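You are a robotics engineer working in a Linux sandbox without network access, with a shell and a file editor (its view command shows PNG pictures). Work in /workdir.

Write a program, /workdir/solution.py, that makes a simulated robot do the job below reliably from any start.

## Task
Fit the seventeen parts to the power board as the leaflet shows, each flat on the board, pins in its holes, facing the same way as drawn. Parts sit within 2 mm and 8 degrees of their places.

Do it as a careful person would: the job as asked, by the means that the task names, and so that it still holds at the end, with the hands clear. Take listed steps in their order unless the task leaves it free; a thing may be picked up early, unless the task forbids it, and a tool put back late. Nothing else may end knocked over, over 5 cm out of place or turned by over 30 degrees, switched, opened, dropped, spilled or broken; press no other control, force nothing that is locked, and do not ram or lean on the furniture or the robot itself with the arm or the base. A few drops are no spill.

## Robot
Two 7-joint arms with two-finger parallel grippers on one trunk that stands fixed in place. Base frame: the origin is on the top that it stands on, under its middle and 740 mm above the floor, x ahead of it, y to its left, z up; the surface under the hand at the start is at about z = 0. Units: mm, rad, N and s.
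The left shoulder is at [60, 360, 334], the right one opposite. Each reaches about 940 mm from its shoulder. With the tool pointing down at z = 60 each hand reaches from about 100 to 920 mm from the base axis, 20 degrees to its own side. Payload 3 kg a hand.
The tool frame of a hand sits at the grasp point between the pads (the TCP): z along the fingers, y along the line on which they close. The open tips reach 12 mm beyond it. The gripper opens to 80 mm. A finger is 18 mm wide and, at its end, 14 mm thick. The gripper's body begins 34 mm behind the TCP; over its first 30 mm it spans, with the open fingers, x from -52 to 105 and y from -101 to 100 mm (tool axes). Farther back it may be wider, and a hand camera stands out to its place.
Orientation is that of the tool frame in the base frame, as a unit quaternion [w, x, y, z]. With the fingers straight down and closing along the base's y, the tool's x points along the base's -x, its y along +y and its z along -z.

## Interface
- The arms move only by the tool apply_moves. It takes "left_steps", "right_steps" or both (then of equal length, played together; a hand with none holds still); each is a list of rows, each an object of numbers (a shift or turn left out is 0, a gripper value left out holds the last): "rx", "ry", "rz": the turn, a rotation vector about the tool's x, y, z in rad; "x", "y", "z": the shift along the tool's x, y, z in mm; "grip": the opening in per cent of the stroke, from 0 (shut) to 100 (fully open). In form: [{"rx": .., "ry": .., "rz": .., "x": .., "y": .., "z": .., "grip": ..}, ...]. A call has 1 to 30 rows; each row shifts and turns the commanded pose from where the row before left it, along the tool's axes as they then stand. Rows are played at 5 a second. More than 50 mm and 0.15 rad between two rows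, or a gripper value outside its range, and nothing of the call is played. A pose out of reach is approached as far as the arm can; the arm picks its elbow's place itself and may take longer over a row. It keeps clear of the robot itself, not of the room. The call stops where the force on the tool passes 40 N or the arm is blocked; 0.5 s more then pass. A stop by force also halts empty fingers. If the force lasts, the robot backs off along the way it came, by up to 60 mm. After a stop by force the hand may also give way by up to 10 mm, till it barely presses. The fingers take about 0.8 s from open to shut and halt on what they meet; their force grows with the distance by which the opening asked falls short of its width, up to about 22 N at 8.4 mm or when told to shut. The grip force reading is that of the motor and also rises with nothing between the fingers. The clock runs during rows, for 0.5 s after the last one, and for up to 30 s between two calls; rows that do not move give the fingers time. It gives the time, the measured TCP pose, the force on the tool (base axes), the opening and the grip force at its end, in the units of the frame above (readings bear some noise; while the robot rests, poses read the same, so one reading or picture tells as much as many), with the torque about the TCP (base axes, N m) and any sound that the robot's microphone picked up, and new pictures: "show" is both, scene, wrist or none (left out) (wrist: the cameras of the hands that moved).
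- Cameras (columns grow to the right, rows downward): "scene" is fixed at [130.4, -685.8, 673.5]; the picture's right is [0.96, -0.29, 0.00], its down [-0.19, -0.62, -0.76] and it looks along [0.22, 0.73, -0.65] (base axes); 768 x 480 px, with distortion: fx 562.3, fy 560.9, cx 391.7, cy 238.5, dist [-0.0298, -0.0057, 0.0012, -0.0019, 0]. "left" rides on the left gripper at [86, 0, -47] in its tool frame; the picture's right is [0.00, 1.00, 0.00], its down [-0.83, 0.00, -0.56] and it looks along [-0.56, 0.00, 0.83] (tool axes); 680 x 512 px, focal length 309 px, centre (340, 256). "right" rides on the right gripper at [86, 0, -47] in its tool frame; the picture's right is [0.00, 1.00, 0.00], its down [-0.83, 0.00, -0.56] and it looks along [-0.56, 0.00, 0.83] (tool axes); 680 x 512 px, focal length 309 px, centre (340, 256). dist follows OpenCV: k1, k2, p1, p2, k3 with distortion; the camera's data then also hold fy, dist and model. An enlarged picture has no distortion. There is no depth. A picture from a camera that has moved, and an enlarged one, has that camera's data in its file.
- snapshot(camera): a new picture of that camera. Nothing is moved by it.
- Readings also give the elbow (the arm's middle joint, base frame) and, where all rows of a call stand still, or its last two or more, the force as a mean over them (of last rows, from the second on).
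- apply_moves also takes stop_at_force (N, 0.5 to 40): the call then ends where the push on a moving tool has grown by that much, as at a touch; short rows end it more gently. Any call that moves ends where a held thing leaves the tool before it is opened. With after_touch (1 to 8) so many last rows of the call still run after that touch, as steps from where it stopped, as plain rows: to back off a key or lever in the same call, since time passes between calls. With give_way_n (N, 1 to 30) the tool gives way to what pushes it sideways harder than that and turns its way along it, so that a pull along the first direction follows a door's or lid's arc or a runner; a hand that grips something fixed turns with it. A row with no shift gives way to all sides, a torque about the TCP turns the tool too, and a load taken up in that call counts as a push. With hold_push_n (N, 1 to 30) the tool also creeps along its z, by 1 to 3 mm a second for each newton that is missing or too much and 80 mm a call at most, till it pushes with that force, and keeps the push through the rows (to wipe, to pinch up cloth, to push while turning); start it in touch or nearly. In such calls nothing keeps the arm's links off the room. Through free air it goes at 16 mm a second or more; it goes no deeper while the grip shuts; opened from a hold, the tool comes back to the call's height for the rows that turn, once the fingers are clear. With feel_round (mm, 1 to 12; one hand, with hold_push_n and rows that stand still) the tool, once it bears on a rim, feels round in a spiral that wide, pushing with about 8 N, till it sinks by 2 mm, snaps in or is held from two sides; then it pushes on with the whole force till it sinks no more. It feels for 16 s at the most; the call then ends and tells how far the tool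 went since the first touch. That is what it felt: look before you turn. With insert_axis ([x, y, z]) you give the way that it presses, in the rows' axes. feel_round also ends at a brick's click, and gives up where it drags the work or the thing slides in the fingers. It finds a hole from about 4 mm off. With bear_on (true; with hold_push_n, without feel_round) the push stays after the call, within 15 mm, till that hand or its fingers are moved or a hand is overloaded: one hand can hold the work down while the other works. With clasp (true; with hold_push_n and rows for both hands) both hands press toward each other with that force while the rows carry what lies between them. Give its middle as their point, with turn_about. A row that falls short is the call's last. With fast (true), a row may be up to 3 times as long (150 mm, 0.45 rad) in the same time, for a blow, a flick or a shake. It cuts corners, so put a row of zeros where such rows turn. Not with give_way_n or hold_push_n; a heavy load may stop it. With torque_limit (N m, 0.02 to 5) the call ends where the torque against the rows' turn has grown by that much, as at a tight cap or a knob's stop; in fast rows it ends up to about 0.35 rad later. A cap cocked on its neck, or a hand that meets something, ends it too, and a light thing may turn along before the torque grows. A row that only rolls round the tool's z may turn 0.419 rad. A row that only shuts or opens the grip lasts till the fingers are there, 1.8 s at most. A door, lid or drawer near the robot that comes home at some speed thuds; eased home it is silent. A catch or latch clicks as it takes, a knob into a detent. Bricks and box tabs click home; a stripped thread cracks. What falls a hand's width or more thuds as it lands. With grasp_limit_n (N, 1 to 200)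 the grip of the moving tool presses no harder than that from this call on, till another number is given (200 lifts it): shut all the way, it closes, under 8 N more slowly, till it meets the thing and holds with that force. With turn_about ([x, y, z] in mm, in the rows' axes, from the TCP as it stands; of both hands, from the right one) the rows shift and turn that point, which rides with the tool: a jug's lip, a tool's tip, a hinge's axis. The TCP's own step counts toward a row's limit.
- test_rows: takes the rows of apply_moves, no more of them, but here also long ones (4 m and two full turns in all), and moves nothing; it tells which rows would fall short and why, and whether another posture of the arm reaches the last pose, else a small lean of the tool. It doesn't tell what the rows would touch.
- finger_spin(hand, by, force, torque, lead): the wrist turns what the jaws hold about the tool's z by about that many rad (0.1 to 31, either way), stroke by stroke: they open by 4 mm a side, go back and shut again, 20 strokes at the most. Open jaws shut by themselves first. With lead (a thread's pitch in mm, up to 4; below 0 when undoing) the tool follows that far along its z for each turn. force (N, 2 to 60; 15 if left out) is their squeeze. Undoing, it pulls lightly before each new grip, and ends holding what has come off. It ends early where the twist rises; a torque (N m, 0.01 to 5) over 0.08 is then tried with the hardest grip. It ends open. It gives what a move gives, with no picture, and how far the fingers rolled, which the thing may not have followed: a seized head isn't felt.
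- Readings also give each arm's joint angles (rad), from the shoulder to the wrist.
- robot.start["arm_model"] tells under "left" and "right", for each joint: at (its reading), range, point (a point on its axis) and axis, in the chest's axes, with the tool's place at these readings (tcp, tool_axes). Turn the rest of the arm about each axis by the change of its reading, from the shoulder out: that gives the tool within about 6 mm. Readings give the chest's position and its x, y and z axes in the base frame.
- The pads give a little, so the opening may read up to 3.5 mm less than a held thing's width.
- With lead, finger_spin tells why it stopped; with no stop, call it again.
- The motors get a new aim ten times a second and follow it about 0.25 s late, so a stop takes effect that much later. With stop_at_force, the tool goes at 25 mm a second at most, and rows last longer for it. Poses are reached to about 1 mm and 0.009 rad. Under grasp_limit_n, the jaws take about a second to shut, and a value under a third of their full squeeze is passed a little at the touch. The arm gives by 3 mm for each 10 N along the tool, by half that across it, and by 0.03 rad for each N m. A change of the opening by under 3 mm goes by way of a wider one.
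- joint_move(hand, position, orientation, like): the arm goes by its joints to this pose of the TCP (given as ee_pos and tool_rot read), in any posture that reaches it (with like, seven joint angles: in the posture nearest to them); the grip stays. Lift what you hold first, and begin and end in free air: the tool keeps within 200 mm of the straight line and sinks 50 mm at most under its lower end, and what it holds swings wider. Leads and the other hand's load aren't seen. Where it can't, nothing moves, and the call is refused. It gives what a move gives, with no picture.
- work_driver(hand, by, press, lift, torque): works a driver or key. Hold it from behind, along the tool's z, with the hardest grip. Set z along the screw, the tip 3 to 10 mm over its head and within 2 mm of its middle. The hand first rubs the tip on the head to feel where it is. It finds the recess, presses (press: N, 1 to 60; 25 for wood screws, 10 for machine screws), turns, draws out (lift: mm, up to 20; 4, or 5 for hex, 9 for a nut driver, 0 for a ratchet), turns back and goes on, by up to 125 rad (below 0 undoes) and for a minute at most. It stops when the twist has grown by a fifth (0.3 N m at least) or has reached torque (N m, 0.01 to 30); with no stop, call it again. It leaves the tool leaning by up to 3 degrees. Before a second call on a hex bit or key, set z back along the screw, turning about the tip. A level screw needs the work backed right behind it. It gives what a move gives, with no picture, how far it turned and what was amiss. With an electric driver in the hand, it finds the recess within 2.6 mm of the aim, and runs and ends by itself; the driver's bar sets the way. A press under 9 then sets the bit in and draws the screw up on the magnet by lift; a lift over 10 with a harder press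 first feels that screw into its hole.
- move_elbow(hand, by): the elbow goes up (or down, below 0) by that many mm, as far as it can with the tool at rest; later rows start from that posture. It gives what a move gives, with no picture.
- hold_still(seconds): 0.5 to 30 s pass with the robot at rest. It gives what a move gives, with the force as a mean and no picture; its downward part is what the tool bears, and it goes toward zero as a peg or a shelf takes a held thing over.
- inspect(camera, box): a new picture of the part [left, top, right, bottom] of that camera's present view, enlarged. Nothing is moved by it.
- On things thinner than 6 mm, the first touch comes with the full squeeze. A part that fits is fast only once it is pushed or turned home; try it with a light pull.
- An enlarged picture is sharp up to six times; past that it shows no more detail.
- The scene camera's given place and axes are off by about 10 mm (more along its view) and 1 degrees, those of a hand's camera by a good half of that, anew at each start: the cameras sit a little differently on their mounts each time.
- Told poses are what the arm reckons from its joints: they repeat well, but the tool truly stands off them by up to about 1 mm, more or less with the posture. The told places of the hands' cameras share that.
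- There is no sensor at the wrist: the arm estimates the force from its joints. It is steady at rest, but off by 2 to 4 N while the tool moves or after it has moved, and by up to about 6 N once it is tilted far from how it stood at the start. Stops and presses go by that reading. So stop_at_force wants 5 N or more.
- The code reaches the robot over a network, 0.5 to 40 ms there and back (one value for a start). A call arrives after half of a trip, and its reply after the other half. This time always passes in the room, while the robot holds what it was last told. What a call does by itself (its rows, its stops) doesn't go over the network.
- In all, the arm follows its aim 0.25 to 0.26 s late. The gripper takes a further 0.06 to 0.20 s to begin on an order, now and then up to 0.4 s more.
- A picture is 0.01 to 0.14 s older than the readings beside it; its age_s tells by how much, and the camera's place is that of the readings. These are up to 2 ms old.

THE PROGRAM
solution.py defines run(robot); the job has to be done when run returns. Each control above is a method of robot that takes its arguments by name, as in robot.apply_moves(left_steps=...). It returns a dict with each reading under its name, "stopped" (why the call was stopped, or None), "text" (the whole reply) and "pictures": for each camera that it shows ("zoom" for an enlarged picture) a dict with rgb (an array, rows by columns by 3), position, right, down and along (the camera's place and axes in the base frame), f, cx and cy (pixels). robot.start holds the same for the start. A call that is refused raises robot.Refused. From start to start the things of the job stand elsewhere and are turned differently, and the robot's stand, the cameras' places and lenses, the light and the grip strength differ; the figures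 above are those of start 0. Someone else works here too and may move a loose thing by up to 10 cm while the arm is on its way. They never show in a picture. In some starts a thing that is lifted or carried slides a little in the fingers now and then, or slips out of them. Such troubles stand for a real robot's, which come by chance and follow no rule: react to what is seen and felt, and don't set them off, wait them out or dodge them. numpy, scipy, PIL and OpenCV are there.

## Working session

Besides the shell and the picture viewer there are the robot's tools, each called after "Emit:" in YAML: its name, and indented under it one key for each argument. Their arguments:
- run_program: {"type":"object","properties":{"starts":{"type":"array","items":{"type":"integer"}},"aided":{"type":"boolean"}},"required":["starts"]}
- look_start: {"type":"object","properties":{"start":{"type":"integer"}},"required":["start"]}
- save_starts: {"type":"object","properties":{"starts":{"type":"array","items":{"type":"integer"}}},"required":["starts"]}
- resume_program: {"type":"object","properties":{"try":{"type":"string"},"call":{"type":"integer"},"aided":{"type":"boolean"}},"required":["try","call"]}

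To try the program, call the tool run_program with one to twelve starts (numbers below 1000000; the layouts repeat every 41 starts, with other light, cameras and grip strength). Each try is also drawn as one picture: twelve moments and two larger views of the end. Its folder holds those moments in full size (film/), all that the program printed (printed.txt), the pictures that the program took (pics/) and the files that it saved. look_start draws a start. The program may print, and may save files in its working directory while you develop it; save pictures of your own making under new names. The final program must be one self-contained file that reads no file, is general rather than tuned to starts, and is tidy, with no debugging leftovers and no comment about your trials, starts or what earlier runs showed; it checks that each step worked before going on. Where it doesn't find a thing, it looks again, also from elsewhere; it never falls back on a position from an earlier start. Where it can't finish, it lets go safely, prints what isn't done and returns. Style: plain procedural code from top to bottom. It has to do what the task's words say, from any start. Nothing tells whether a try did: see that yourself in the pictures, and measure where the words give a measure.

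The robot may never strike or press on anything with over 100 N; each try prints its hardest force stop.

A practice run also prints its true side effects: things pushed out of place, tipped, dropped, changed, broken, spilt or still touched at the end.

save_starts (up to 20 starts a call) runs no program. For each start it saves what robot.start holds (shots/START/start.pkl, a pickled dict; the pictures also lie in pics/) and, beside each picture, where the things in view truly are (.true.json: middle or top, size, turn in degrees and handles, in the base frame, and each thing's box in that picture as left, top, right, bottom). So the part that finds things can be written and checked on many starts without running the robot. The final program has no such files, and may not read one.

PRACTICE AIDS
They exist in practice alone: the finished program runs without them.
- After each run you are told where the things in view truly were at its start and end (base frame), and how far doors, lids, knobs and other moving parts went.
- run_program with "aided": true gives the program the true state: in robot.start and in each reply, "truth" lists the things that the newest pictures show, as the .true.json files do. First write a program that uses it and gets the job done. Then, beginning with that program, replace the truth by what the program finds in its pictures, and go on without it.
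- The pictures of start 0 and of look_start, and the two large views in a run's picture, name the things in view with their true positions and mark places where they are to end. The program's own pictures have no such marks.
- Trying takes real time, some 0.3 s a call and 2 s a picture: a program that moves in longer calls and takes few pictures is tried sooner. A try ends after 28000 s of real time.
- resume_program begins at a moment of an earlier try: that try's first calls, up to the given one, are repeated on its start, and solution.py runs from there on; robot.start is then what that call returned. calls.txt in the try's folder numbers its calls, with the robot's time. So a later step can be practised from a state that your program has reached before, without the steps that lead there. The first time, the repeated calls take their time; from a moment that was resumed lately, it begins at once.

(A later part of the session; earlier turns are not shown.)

View /tmp/m.png

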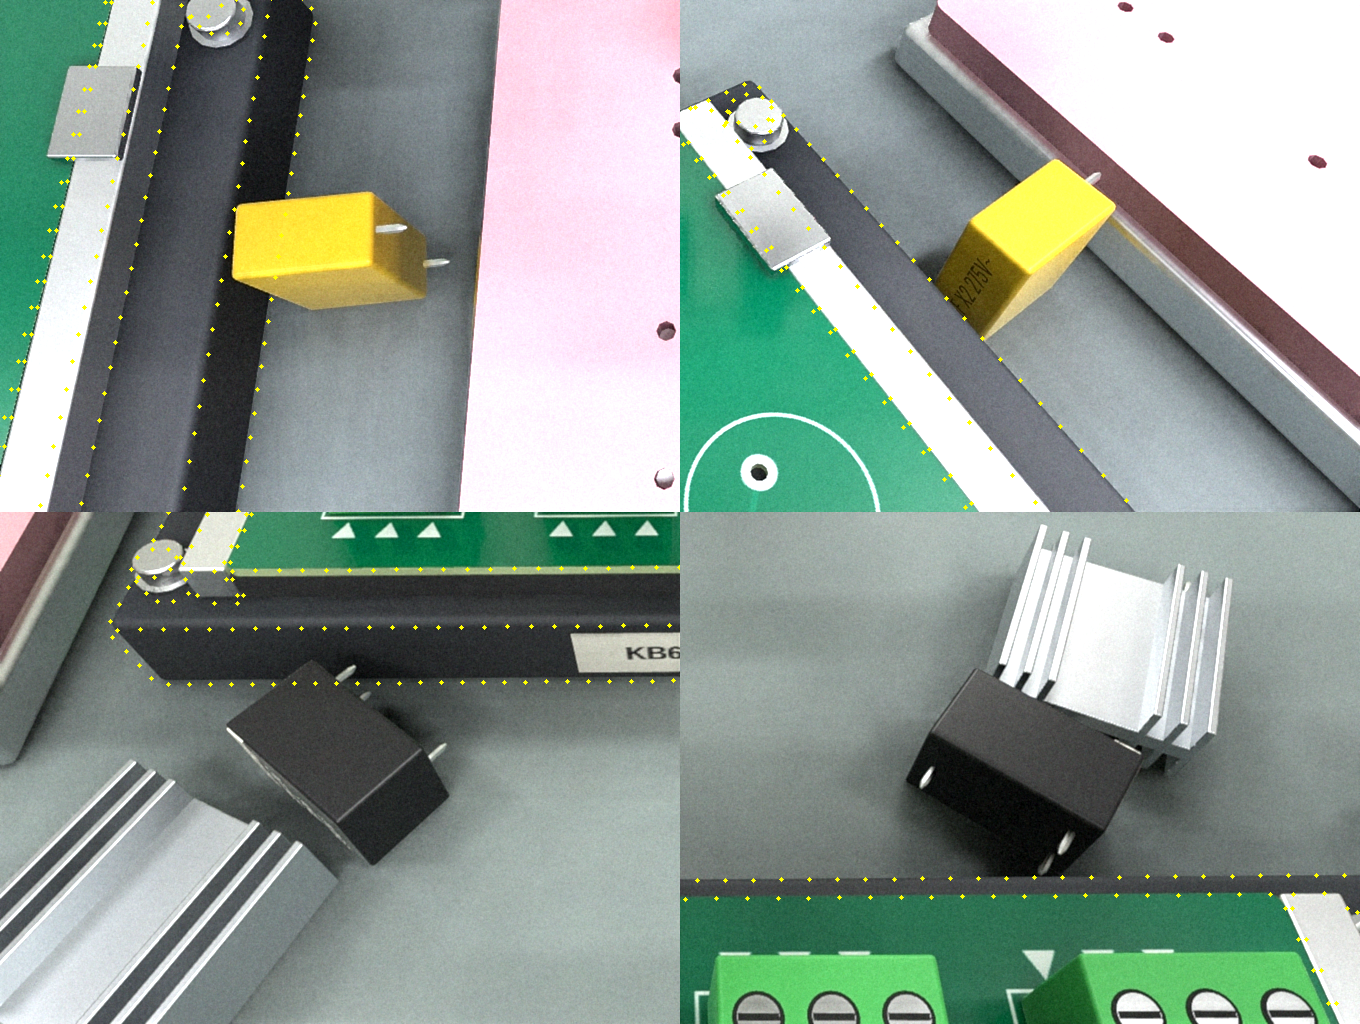

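```bash
cd /workdir; wc -l src/*; cat src/00_head.py src/10_geom.py src/20_arm.py
```

```text
    59 src/00_head.py
    92 src/10_geom.py
   349 src/20_arm.py
   166 src/30_models.py
   362 src/40_vision.py
   222 src/50_look.py
   143 src/55_find.py
   348 src/60_plan.py
   289 src/70_handle.py
    69 src/80_run.py
  2099 total
"""Fits the seventeen parts to the power board in the leaflet's order.

The hand cameras find the board, the foam pads, the leaflet and the parts by matching small solid models to the
pictures. A part that does not stand on its pins is first stood up on a foam pad. It is then lined up over its holes
by sight, pressed home and checked. Lengths are in mm, angles in rad, and a pose is a 4 x 4 matrix in the base frame.
"""
import functools
import itertools
from types import SimpleNamespace

import cv2
import numpy as np
from scipy.optimize import least_squares
from scipy.sparse.csgraph import dijkstra
from scipy.spatial import ConvexHull
from scipy.spatial.transform import Rotation

DEGREE = np.pi / 180
HANDS = ("left", "right")
SIDE = {"left": 1, "right": -1}

# The leaflet's steps: the kind of part and its place on the board. A fitted part's axes are those of the board.
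STEPS = [
    [("buzzer", 58, 0), ("white socket", 95, -29), ("red socket", 95, -58)],
    [("terminal block", -92, -52), ("terminal block", -16, -52), ("terminal block", -54, -52)],
    [("relay", -92, -3), ("relay", -54, -3), ("relay", -16, -3)],
    [("choke", 22, -3), ("film capacitor", 22, -48), ("film capacitor", 54, -48)],
    [("transformer", 22, 46), ("can capacitor", 97, 9), ("can capacitor", 75, 49)],
    [("heat sink", -88, 48), ("heat sink", -34, 48)],
]
PLACES = [place for step in STEPS for place in step]
# The places for which each of the two foam pads has holes.
KITS = [
    [("heat sink", -47.1, 52.4), ("heat sink", 4.9, 52.4), ("transformer", 54.8, 50.4), ("relay", -51.2, 0.4),
     ("relay", -9.2, 0.4), ("relay", 32.8, 0.4), *[("terminal block", x, -51.6) for x in (-49.3, -4.3, 40.7)]],
    [("can capacitor", -48.4, 50.4), ("can capacitor", 1.6, 50.4), ("choke", 49.6, 50.4), ("buzzer", 39.6, 0.4),
     ("film capacitor", -50.4, 0.4), ("film capacitor", -10.4, 0.4), ("white socket", -40.3, -51.6),
     ("red socket", 14.7, -51.6)],
]
PINS = {
    "buzzer": [(-5, 0), (5, 0)],
    "white socket": [(-8, 0), (8, 0)],
    "red socket": [(-4, 0), (4, 0)],
    "terminal block": [(-7.5, 0), (7.5, 0)],
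    "relay": [(0, -11), (-3.75, 11), (3.75, 11)],
    "choke": [(-7.5, -5), (7.5, -5), (-7.5, 5), (7.5, 5)],
    "film capacitor": [(0, -11), (0, 11)],
    "transformer": [(-12, -9), (12, -9), (-6, 9), (6, 9)],
    "can capacitor": [(0, -5), (0, 5)],
    "heat sink": [(-12.5, 0), (12.5, 0)],
}
PIN_LENGTH = 4.5
BOARD_TOP = 24.0
FOAM_TOP = 18.0

# What the program knows at present: filled in by run().
cell = SimpleNamespace()


# ---------------------------------------------------------------- geometry

def frame(place=(0, 0, 0), turn=(0, 0, 0)):
    """Poses from places and rotation vectors."""
    place, turn = np.broadcast_arrays(np.asarray(place, float), np.asarray(turn, float))
    poses = np.zeros(place.shape[:-1] + (4, 4))
    poses[..., :3, :3] = Rotation.from_rotvec(turn.reshape(-1, 3).copy()).as_matrix().reshape(place.shape + (3,))
    poses[..., :3, 3] = place
    poses[..., 3, 3] = 1
    return poses


def spin(axis, angles):
    """Turns about the x (0), y (1) or z (2) axis."""
    return frame(turn=np.multiply.outer(angles, np.eye(3)[axis]))


def inverse(poses):
    return np.linalg.inv(poses)


def apply(poses, points):
    """The points, given in the axes of each pose, in the outer axes."""
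    points = np.asarray(points)
    if points.ndim == 1:
        return poses[..., :3, :3] @ points + poses[..., :3, 3]
    return points @ poses[..., :3, :3].swapaxes(-1, -2) + poses[..., None, :3, 3]


def length(vectors):
    return np.linalg.norm(vectors, axis=-1)


def unit(vectors):
    return vectors / np.maximum(length(vectors), 1e-9)[..., None]


def turn_of(pose):
    return Rotation.from_matrix(pose[..., :3, :3]).as_rotvec()


def apart(first, second):
    """The distance and the angle between poses."""
    trace = (first[..., :3, :3] * second[..., :3, :3]).sum((-1, -2))
    return length(first[..., :3, 3] - second[..., :3, 3]), np.arccos(np.clip((trace - 1) / 2, -1, 1))


def grid(*values):
    """Every combination of the given values, one in a row."""
    return np.array(list(itertools.product(*values)), float)


def box(xs, ys, zs, pose=np.eye(4), margin=0.0):
    """A box that spans the given ranges in the axes of the pose and is rounded outward by the margin."""
    spans = np.array([xs, ys, zs], float)
    return pose @ frame(spans.mean(1)), np.abs(spans[:, 1] - spans[:, 0]) / 2, margin


def stacked(boxes):
    return [np.array(column) for column in zip(*boxes)]


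def point_gaps(points, boxes):
    """The distance from each point to each box."""
    poses, halves, margins = stacked(boxes)
    into = inverse(poses)
    beyond = [np.maximum(np.abs(points @ into[:, axis, :3].T + into[:, axis, 3]) - halves[:, axis], 0) for axis in range(3)]
    return np.sqrt(sum(np.square(beyond))) - margins


def box_gaps(poses, riders, boxes, far=30.0):
    """For each pose, the least gap between the boxes that ride with it and each of the fixed boxes."""
    own, own_halves, own_margins = stacked(riders)
    fixed, halves, margins = stacked(boxes)
    moved = poses[:, None] @ own
    rough = point_gaps(moved[..., :3, 3].reshape(-1, 3), boxes).reshape(len(poses), len(riders), len(boxes))
    at, rider, other = np.nonzero(rough - (length(own_halves) + own_margins)[:, None] < far)
    relative = inverse(fixed)[other] @ moved[at, rider]
    spans = halves[other] + np.einsum("nij,nj->ni", np.abs(relative[:, :3, :3]), own_halves[rider])
    near = (np.abs(relative[:, :3, 3]) - spans).max(1) - margins[other] - own_margins[rider] < far
    at, rider, other, relative = at[near], rider[near], other[near], relative[near]
    turned = relative[:, :3, :3].swapaxes(1, 2)
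    plain = np.broadcast_to(np.eye(3), turned.shape)
    crossed = unit(np.cross(plain[:, :, None], turned[:, None]).reshape(-1, 9, 3) + 1e-7)
    axes = np.concatenate([plain, turned, crossed], 1)
    spans = np.abs(axes) @ halves[other, :, None] + np.abs(axes @ relative[:, :3, :3]) @ own_halves[rider, :, None]
    parted = (np.abs(axes @ relative[:, :3, 3:]) - spans).max((1, 2), initial=-np.inf)
    gaps = np.full((len(poses), len(boxes)), far)
    np.minimum.at(gaps, (at, other), parted - margins[other] - own_margins[rider])
    return gaps


# ---------------------------------------------------------------- the arms

# For each joint, its place in the axes of the link before it and the axis that it turns about.
CHAIN = [((0, 0, 0), 2), ((0, 0, 0), 1), ((0, 0, 316), 2), ((82.5, 0, 0), 1), ((-82.5, 0, 384), 2), ((0, 0, 0), 1),
         ((-88, 0, 207.1), 2)]
JOINT_LOW = np.array([-2.862, -1.728, -2.862, 0.105, -2.862, -0.576, -3.648])
JOINT_HIGH = np.array([2.862, 1.728, 2.862, 3.037, 2.862, 3.124, 2.077])
PARKED = np.array([-0.7, -0.6, 0.0, 2.1, 0.0, 1.64, -0.7])
SWIVELS = np.radians(np.arange(-180, 180, 3))
# Balls round the right arm, whose mirror image the left one is: the link, the place in its axes and the radius.
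ARM_BALLS = np.array([(2, 0, 0, -45, 68), (3, 0, 55, 0, 62), (3, 0, -55, 0, 62), (3, -60, 0, 60, 75),
                      (4, 0, 0, -260, 62), (4, 0, 0, -190, 65), (4, 0, 60, -120, 50), (4, 0, 85, -55, 45),
                      (4, 0, 75, 0, 58), (4, 0, 0, 0, 58), (5, -88, 0, -25, 56), (5, -88, 0, 35, 50)], float)
FINGERS_DOWN = np.diag([-1.0, 1.0, -1.0, 1.0])
CAMERA_MOUNT = frame((86, 0, -48), Rotation.from_euler("xyz", (-34.2, 0, 90), degrees=True).as_rotvec())
FULL_OPENING = 80.0
PAD_HALF_WIDTH, PAD_BACK, PAD_TIP = 9.0, -7.0, 12.0


def joint_senses(hand):
    return np.array([-SIDE[hand] if axis == 2 else 1 for _, axis in CHAIN])


def links(hand, joints):
    """The poses of the seven links; the last one is the tool's."""
    angles = np.asarray(joints, float) * joint_senses(hand)
    pose, poses = frame((60, 360 * SIDE[hand], 334)), []
    for index, (place, axis) in enumerate(CHAIN):
        one, two = (axis + 1) % 3, (axis + 2) % 3
        step = np.zeros(angles.shape[:-1] + (4, 4))
        step[..., one, one] = step[..., two, two] = np.cos(angles[..., index])
        step[..., two, one] = np.sin(angles[..., index])
        step[..., one, two] = -step[..., two, one]
        step[..., axis, axis] = step[..., 3, 3] = 1
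        step[..., :3, 3] = place
        pose = pose @ step
        poses.append(pose)
    return np.stack(poses, -3)


def joint_room(joints):
    return np.minimum(joints - JOINT_LOW, JOINT_HIGH - joints)


def in_range(joints):
    middle = (JOINT_LOW + JOINT_HIGH) / 2
    return (joints - middle + np.pi) % (2 * np.pi) - np.pi + middle


def solve_near(hand, goals, joints):
    """Joint angles for the tool poses, near the given ones, and which of them are good."""
    for _ in range(7):
        poses = links(hand, joints)
        tip = poses[:, 6]
        axes = np.stack([poses[:, i, :3, axis] for i, (_, axis) in enumerate(CHAIN)], 1) * joint_senses(hand)[:, None]
        rates = np.concatenate([np.cross(axes, tip[:, None, :3, 3] - poses[:, :, :3, 3]) / 300, axes], 2)
        error = np.hstack([(goals - tip)[:, :3, 3] / 300, turn_of(goals[:, :3, :3] @ tip[:, :3, :3].swapaxes(1, 2))])
        change = (rates @ np.linalg.solve(rates.swapaxes(1, 2) @ rates + 0.002 * np.eye(6), error[..., None]))[..., 0]
        joints = joints + change / np.maximum(np.abs(change).max(1, keepdims=True) / 0.5, 1)
    return joints, (length(error) < 0.01) & (joint_room(joints).min(1) > 0.05)


def solve_all(hand, goals):
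    """For each tool pose, the joint angles with the wrist in steps all round the tool's axis; NaN where there are none."""
    x, y, z = apply(inverse(goals), (60, 360 * SIDE[hand], 334)).T[..., None]
    roll = SWIVELS - np.arctan2(y, x)
    # The shoulder's place from the wrist: in the axes of the link after the wrist, then in those of the forearm.
    x, y, z = np.hypot(x, y) * np.cos(SWIVELS) - 88, np.hypot(x, y) * np.sin(SWIVELS), z + 207.1
    upper, fore = complex(316, 82.5), complex(384, 82.5)
    with np.errstate(invalid="ignore"):
        bend = np.arccos((x ** 2 + y ** 2 + z ** 2 - abs(upper) ** 2 - abs(fore) ** 2) / abs(2 * upper * fore))
        bend += np.angle(upper * fore)
        back = -upper * np.exp(-1j * bend) - fore.conjugate()
        twist = np.arcsin(-y / back.imag)
    twist = np.stack([twist, np.pi - twist])
    pitch = np.arctan2(back.imag * np.cos(twist), back.real) - np.arctan2(x, z)
    joints = in_range(np.stack(np.broadcast_arrays(0, 0, 0, bend, twist, pitch, roll), -1) * joint_senses(hand))
    branch, goal, swivel = np.nonzero(joint_room(joints).min(-1) > 0)
    turns = goals[goal, :3, :3] @ links(hand, joints[branch, goal, swivel])[:, 6, :3, :3].swapaxes(1, 2)
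    found = np.full((len(goals), 2, 2, len(SWIVELS), 7), np.nan)
    for index, sign in enumerate((1, -1)):
        shoulder = np.c_[np.arctan2(sign * turns[:, 1, 2], sign * turns[:, 0, 2]),
                         sign * np.arccos(np.clip(turns[:, 2, 2], -1, 1)),
                         np.arctan2(sign * turns[:, 2, 1], -sign * turns[:, 2, 0])] * joint_senses(hand)[:3]
        found[goal, index, branch, swivel] = np.c_[shoulder, joints[branch, goal, swivel, 3:]]
    return found.reshape(len(goals), -1, 7)


def finger_boxes(opening, width=None):
    """Boxes round both fingers in the tool's axes, over their way from the opening to the width."""
    outer, inner = opening / 2, (opening if width is None else width) / 2
    boxes = []
    for side in spin(2, [0, np.pi]):
        slant = side @ frame((0, outer + 12.8, -14.7), (36 * DEGREE, 0, 0))
        boxes += [box((-PAD_HALF_WIDTH, PAD_HALF_WIDTH), (inner, outer + 14.3), (PAD_BACK, PAD_TIP), side),
                  box((-10, 10), (-6, 6), (-12, 8), slant, 0.5),
                  box((-11, 11), (outer + 10.5, outer + 25.5), (-35, -22), side, 1.0)]
    return boxes


def hand_boxes(opening, width=None):
    """Boxes round the fingers, the gripper's body and the camera in the tool's axes."""
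    stalk = frame((91.5, 0, -66.5), (0, -34 * DEGREE, 0))
    return finger_boxes(opening, width) + [
        box((-18, 18), (-103, 103), (-62, -35.5), margin=4.0), box((-30, 30), (-103, 103), (-105, -55), margin=5.0),
        box((-52, -30), (-16, 16), (-82, -44.5), margin=2.5), box((-75, 12), (-12.5, 12.5), (-12, 12), stalk, 2.5),
        box((-25, 25), (-75, 75), (-140, -120), margin=25.0)]


def arm_gaps(hand, joints, boxes):
    """For each set of joint angles, the least gap between the arm's links and each of the boxes."""
    poses = links(hand, joints)[:, ARM_BALLS[:, 0].astype(int)]
    centres = (poses[..., :3, :3] @ (ARM_BALLS[:, 1:4] * (1, -SIDE[hand], 1))[..., None])[..., 0] + poses[..., :3, 3]
    return (point_gaps(centres, boxes) - ARM_BALLS[:, 4:]).min(1)


def furniture():
    """Boxes round the table, the wall behind it, the stand, the arms' feet and the room that the arms leave them."""
    boxes = [box((-400, 1200), (-1500, 1500), (-100, 0)), box((cell.wall, 1200), (-1500, 1500), (0, 2000)),
             box((-30, 30), (-30, 30), (0, 28), margin=22.0), box((-110, 73), (-27, 27), (90, 108), margin=3.0),
             box((-15, 15), (-15, 15), (0, 1500), margin=12.0)]
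    for hand in HANDS:
        foot = frame((60, 360 * SIDE[hand], 0))
        boxes += [box((-80, 0), (-4, 4), (0, 40), foot, 74.0), box((-150, -20), (-95, 95), (0, 25), foot),
                  box((0, 0), (0, 0), (0, 334), foot, 66.0), box((0, 0), (0, 0), (0, 334), foot, 100.0),
                  box((0, 0), (0, 0), (300, 350), foot, 133.0)]
    return boxes


def all_but(*exempt):
    return [thing for thing in cell.fixtures + cell.parts if not any(thing is other for other in exempt)]


def obstacles(*exempt):
    """Boxes round all that is known to be there, but for the given things."""
    return furniture() + cell.unknown + [(thing.pose @ pose, half, margin + thing.doubt)
                                         for thing in all_but(*exempt) for pose, half, margin in BOUNDS[thing.kind]]


def postures(hand, goals, boxes, before=None):
    """For each tool pose, the best joint angles that keep the arm clear, and their cost; infinite where none do."""
    before = joints_of(hand) if before is None else before
    found = solve_all(hand, goals)
    unchecked = np.isfinite(found[..., 0])
    joints, costs = found[unchecked], np.full(unchecked.shape, np.inf)
    strain = np.where(joint_room(joints) > 0.07, 25 * np.maximum(0.35 - joint_room(joints), 0) ** 2, np.inf).sum(1)
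    # The arm is sure to find its way only while the shoulder and the wrist are not turned over.
    overturn = np.minimum(np.maximum(np.abs(joints[:, :5:2]) - 1.5, 0) * (3, 10, 50), 13).sum(1)
    costs[unchecked] = (strain + overturn + 0.5 * np.abs(joints - before).max(1) + 0.6 * np.abs(joints[:, 4])
                        + 8 * np.maximum(1.15 - joints[:, 3], 0))
    for ranked in np.argsort(costs, 1).T:
        best = np.where(unchecked, np.inf, costs).min(1)
        open_goals = np.nonzero(costs[np.arange(len(goals)), ranked] < best)[0]
        if not len(open_goals):
            break
        at = open_goals, ranked[open_goals]
        gaps = arm_gaps(hand, found[at], boxes).min(1)
        costs[at] += np.where((gaps > 15) & (found[at][:, 3] > 0.65), 0.1 * np.maximum(32 - gaps, 0), np.inf)
        unchecked[at] = False
    joints, costs = found[np.arange(len(goals)), costs.argmin(1)], costs.min(1)
    for distance, angle in (apart(goals, pose) for pose in cell.barred[hand]):
        costs += 12 * np.exp(-(distance / 60) ** 2 - (angle / 0.6) ** 2)
    other_foot = length(apply(goals, (0, 0, -60))[:, :2] - (60, -360 * SIDE[hand]))
    return joints, costs + np.maximum(270 - other_foot, 0) / 8


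# ---------------------------------------------------------------- moving

def tool(hand):
    """The tool's pose as it was last read."""
    w, x, y, z = cell.reading[hand + "_tool_rot"]
    return frame(cell.reading[hand + "_ee_pos"], Rotation.from_quat((x, y, z, w)).as_rotvec())


def joints_of(hand):
    return np.array(cell.reading[hand + "_joint angles"], float)


def width_of(hand):
    return cell.reading[hand + "_grip_width"]


def settle(hand, goal):
    """Notes what the arm is now aiming at, and tells whether it got to the goal."""
    distance, angle = apart(tool(hand), goal)
    arrived = not cell.reading["stopped"] and distance < 4 and angle < 0.04
    cell.aim[hand] = goal if arrived else tool(hand)
    return arrived


def rows_between(start, goal, step):
    turn, shift = turn_of(inverse(start) @ goal), goal[:3, 3] - start[:3, 3]
    count = int(min(np.ceil(max(length(shift) / step, length(turn) / 0.12, 1)), 30))
    rows = []
    for index in range(count):
        axes = (start @ frame(turn=turn * index / count))[:3, :3]
        rows.append(dict(zip(("x", "y", "z", "rx", "ry", "rz"), (np.r_[shift @ axes, turn] / count).tolist())))
    return rows


def slide(hand, goal, step=35.0, **options):
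    """Moves the tool in a straight line, and tells whether it got there."""
    cell.reading = cell.robot.apply_moves(**{hand + "_steps": rows_between(cell.aim[hand], goal, step)}, **options)
    return settle(hand, goal)


def set_grip(hand, opening):
    row = {"grip": float(np.clip(100 * opening / FULL_OPENING, 0, 100))}
    cell.reading = cell.robot.apply_moves(**{hand + "_steps": [row]})
    settle(hand, cell.aim[hand])


def clearances(hand, joints):
    """For each posture, the gaps to each obstacle: first from the hand and what it holds, then from the arm."""
    load = cell.load[hand]
    boxes, riders = obstacles(load), hand_boxes(width_of(hand))
    if load is not None:
        riders += [(load.in_hand @ pose, half, 4.0) for pose, half, _ in BOUNDS[load.kind]]
    return np.c_[box_gaps(links(hand, joints)[:, 6], riders, boxes), arm_gaps(hand, joints, boxes) + 3]


def is_clear(hand, start, end, slack=0.0):
    """Whether the straight way between two postures keeps off everything, or draws away from it at its ends."""
    swing = np.abs(end - start).max()
    share = np.linspace(0, 1, int(swing / 0.06) + 6)[:, None]
    gaps = clearances(hand, start + share * (end - start))
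    ramps = np.minimum(gaps[0] + 15 * swing * share, gaps[-1] + 15 * swing * (1 - share)) - 2
    return np.all(gaps > np.minimum(ramps, np.clip(ramps.min(1, keepdims=True), 8, 16)) - slack)


def low_way(hand, end):
    """Postures a short way apart, in which the tool keeps near the straight line and no higher than it needs to."""
    start = joints_of(hand)
    first, last = links(hand, [start, end])[:, 6, :3, 3]
    share = np.linspace(0, 1, int(max(length(last - first) / 75, np.abs(end - start).max() / 0.6)) + 2)[:, None]
    joints, line = start + share * (end - start), first + share * (last - first)
    least = min(clearances(hand, [start, end]).min(), 18) - 2
    for rise, bulge in itertools.product((0, 25, 50, 90, 150), (0, 0.5, 1)):
        goals = links(hand, joints)[:, 6]
        goals[:, :3, 3] = line + (goals[:, :3, 3] - line) * (bulge, bulge, 0) + (0, 0, rise)
        way, good = solve_near(hand, goals, joints)
        way = [start, *way, end] if rise else list(way)
        if good.all() and clearances(hand, way).min() > least and all(is_clear(hand, *leg) for leg in zip(way, way[1:])):
            return way[1:]
    return None


def shortest_way(hand, nodes):
    """The quickest clear way from the first of the postures to the second, by way of any others."""
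    times, clear = np.abs(nodes[:, None] - nodes).max(2) + 0.5, set()
    for _ in range(400):
        totals, previous = dijkstra(times, indices=1, return_predecessors=True)
        if totals[0] == np.inf:
            break
        route = [0]
        while route[-1] != 1:
            leg = route[-1], previous[route[-1]]
            if leg not in clear and not is_clear(hand, *nodes[list(leg)]):
                times[leg] = times[leg[::-1]] = 0
                break
            clear.add(leg)
            route.append(leg[1])
        else:
            return list(nodes[route[1:]])
    return None


def explore(hand, ends):
    """Postures that lead from one end to the other, found by growing a tree of short clear legs from each."""
    trees, least = [[[end]] for end in ends], min(clearances(hand, ends).min(), 16) - 3
    low, high = np.min([*ends, PARKED], 0) - 0.7, np.max([*ends, PARKED], 0) + 0.7
    for _ in range(3000):
        own, other = sorted(trees, key=len)
        aim = np.clip(cell.random.uniform(low, high), JOINT_LOW + 0.07, JOINT_HIGH - 0.07)
        route = min(own, key=lambda route: length(route[-1] - aim))
        step = route[-1] + cell.random.uniform(0.1, 0.4) * unit((aim - route[-1]) * cell.random.random(7) ** 2)
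        if clearances(hand, [step]).min() > least and is_clear(hand, route[-1], step):
            own.append(route + [step])
            meeting = min(other, key=lambda route: length(route[-1] - step))
            if is_clear(hand, step, meeting[-1]):
                return own[-1][1:] + meeting[1:]
    return []


def find_way(hand, end):
    """Postures to pass, so that the hand and what it holds get to the end without touching anything."""
    ends = np.array([joints_of(hand), end])
    poses = links(hand, ends)[:, 6]
    outward = unit((poses[:, :3, 3] - (60, 360 * SIDE[hand], 0)) * (1, 1, 0))
    lifts = [frame(outward * out + (0, 0, up)) @ poses for out, up in ((0, 70), (0, 200), (60, 50), (160, 200))]
    lifted, good = solve_near(hand, np.concatenate(lifts), np.tile(ends, (len(lifts), 1)))
    headings = [*np.clip(ends[:, 0] + 0.6 * ends[:, 2], -1.2, 0.9), 0.0]
    stops = np.array([*lifted[good], *[(heading, -0.45, 0, 2.15, 0, 1.45, roll) for heading in headings for roll in ends[:, 6]]])
    stops = stops[(clearances(hand, stops).min(1) > 14) & (stops[:, 3] > 1)]
    return shortest_way(hand, np.r_[ends, stops]) or shortest_way(hand, np.array([*ends, *explore(hand, ends)]))


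def swing_to(hand, end):
    """Goes straight to a posture by the joints, in stages where the tool would stray far from a straight line."""
    share = np.linspace(0, 1, 9)[:, None]
    joints = joints_of(hand) + share * (end - joints_of(hand))
    poses = links(hand, joints)[:, 6]
    path = poses[:, :3, 3]
    strays = length(path - path[0] - share * (path[-1] - path[0])).max() > 160
    if not strays and path[:, 2].min() > min(path[0, 2], path[-1, 2]) - 35:
        x, y, z, w = Rotation.from_matrix(poses[-1, :3, :3]).as_quat().tolist()
        try:
            cell.reading = cell.robot.joint_move(hand=hand, position=path[-1].tolist(), orientation=[w, x, y, z],
                                                 like=end.tolist())
            return settle(hand, poses[-1])
        except cell.robot.Refused:
            if np.abs(end - joints[0]).max() < 0.7:
                return slide(hand, poses[-1], 20)
    return swing_to(hand, joints[4]) and is_clear(hand, joints_of(hand), end, 6) and swing_to(hand, end)


def travel(hand, end):
    """Takes the arm to a posture through free air, low and slowly if it holds a part; tells whether it got there."""
    for _ in range(2):
        way = cell.load[hand] and low_way(hand, end) or find_way(hand, end)
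        if way and all(is_clear(hand, joints_of(hand), posture, 6) and swing_to(hand, posture) for posture in way):
            return True
        if way and cell.reading["stopped"]:
            return False
    cell.barred[hand].append(links(hand, end)[6])
    return False


def park(hand):
    return apart(tool(hand), links(hand, PARKED)[6])[0] < 10 or travel(hand, PARKED)


def go(hand, end):
    """Takes the other arm out of the way and this one to a posture, where it is let come to rest."""
    arrived = park(HANDS[1 - HANDS.index(hand)]) and travel(hand, end)
    if arrived:
        cell.reading = cell.robot.hold_still(seconds=0.5)
    return arrived


def draw_back(hand):
    """Lifts the hand over all that stands on the table and brings it in toward its shoulder."""
    goal = cell.aim[hand].copy()
    goal[2, 3] = max(goal[2, 3], 430)
    slide(hand, goal)
    outward = np.r_[goal[:2, 3] - (60, 360 * SIDE[hand]), 0]
    slide(hand, frame(unit(outward) * 400 - outward) @ goal)
```

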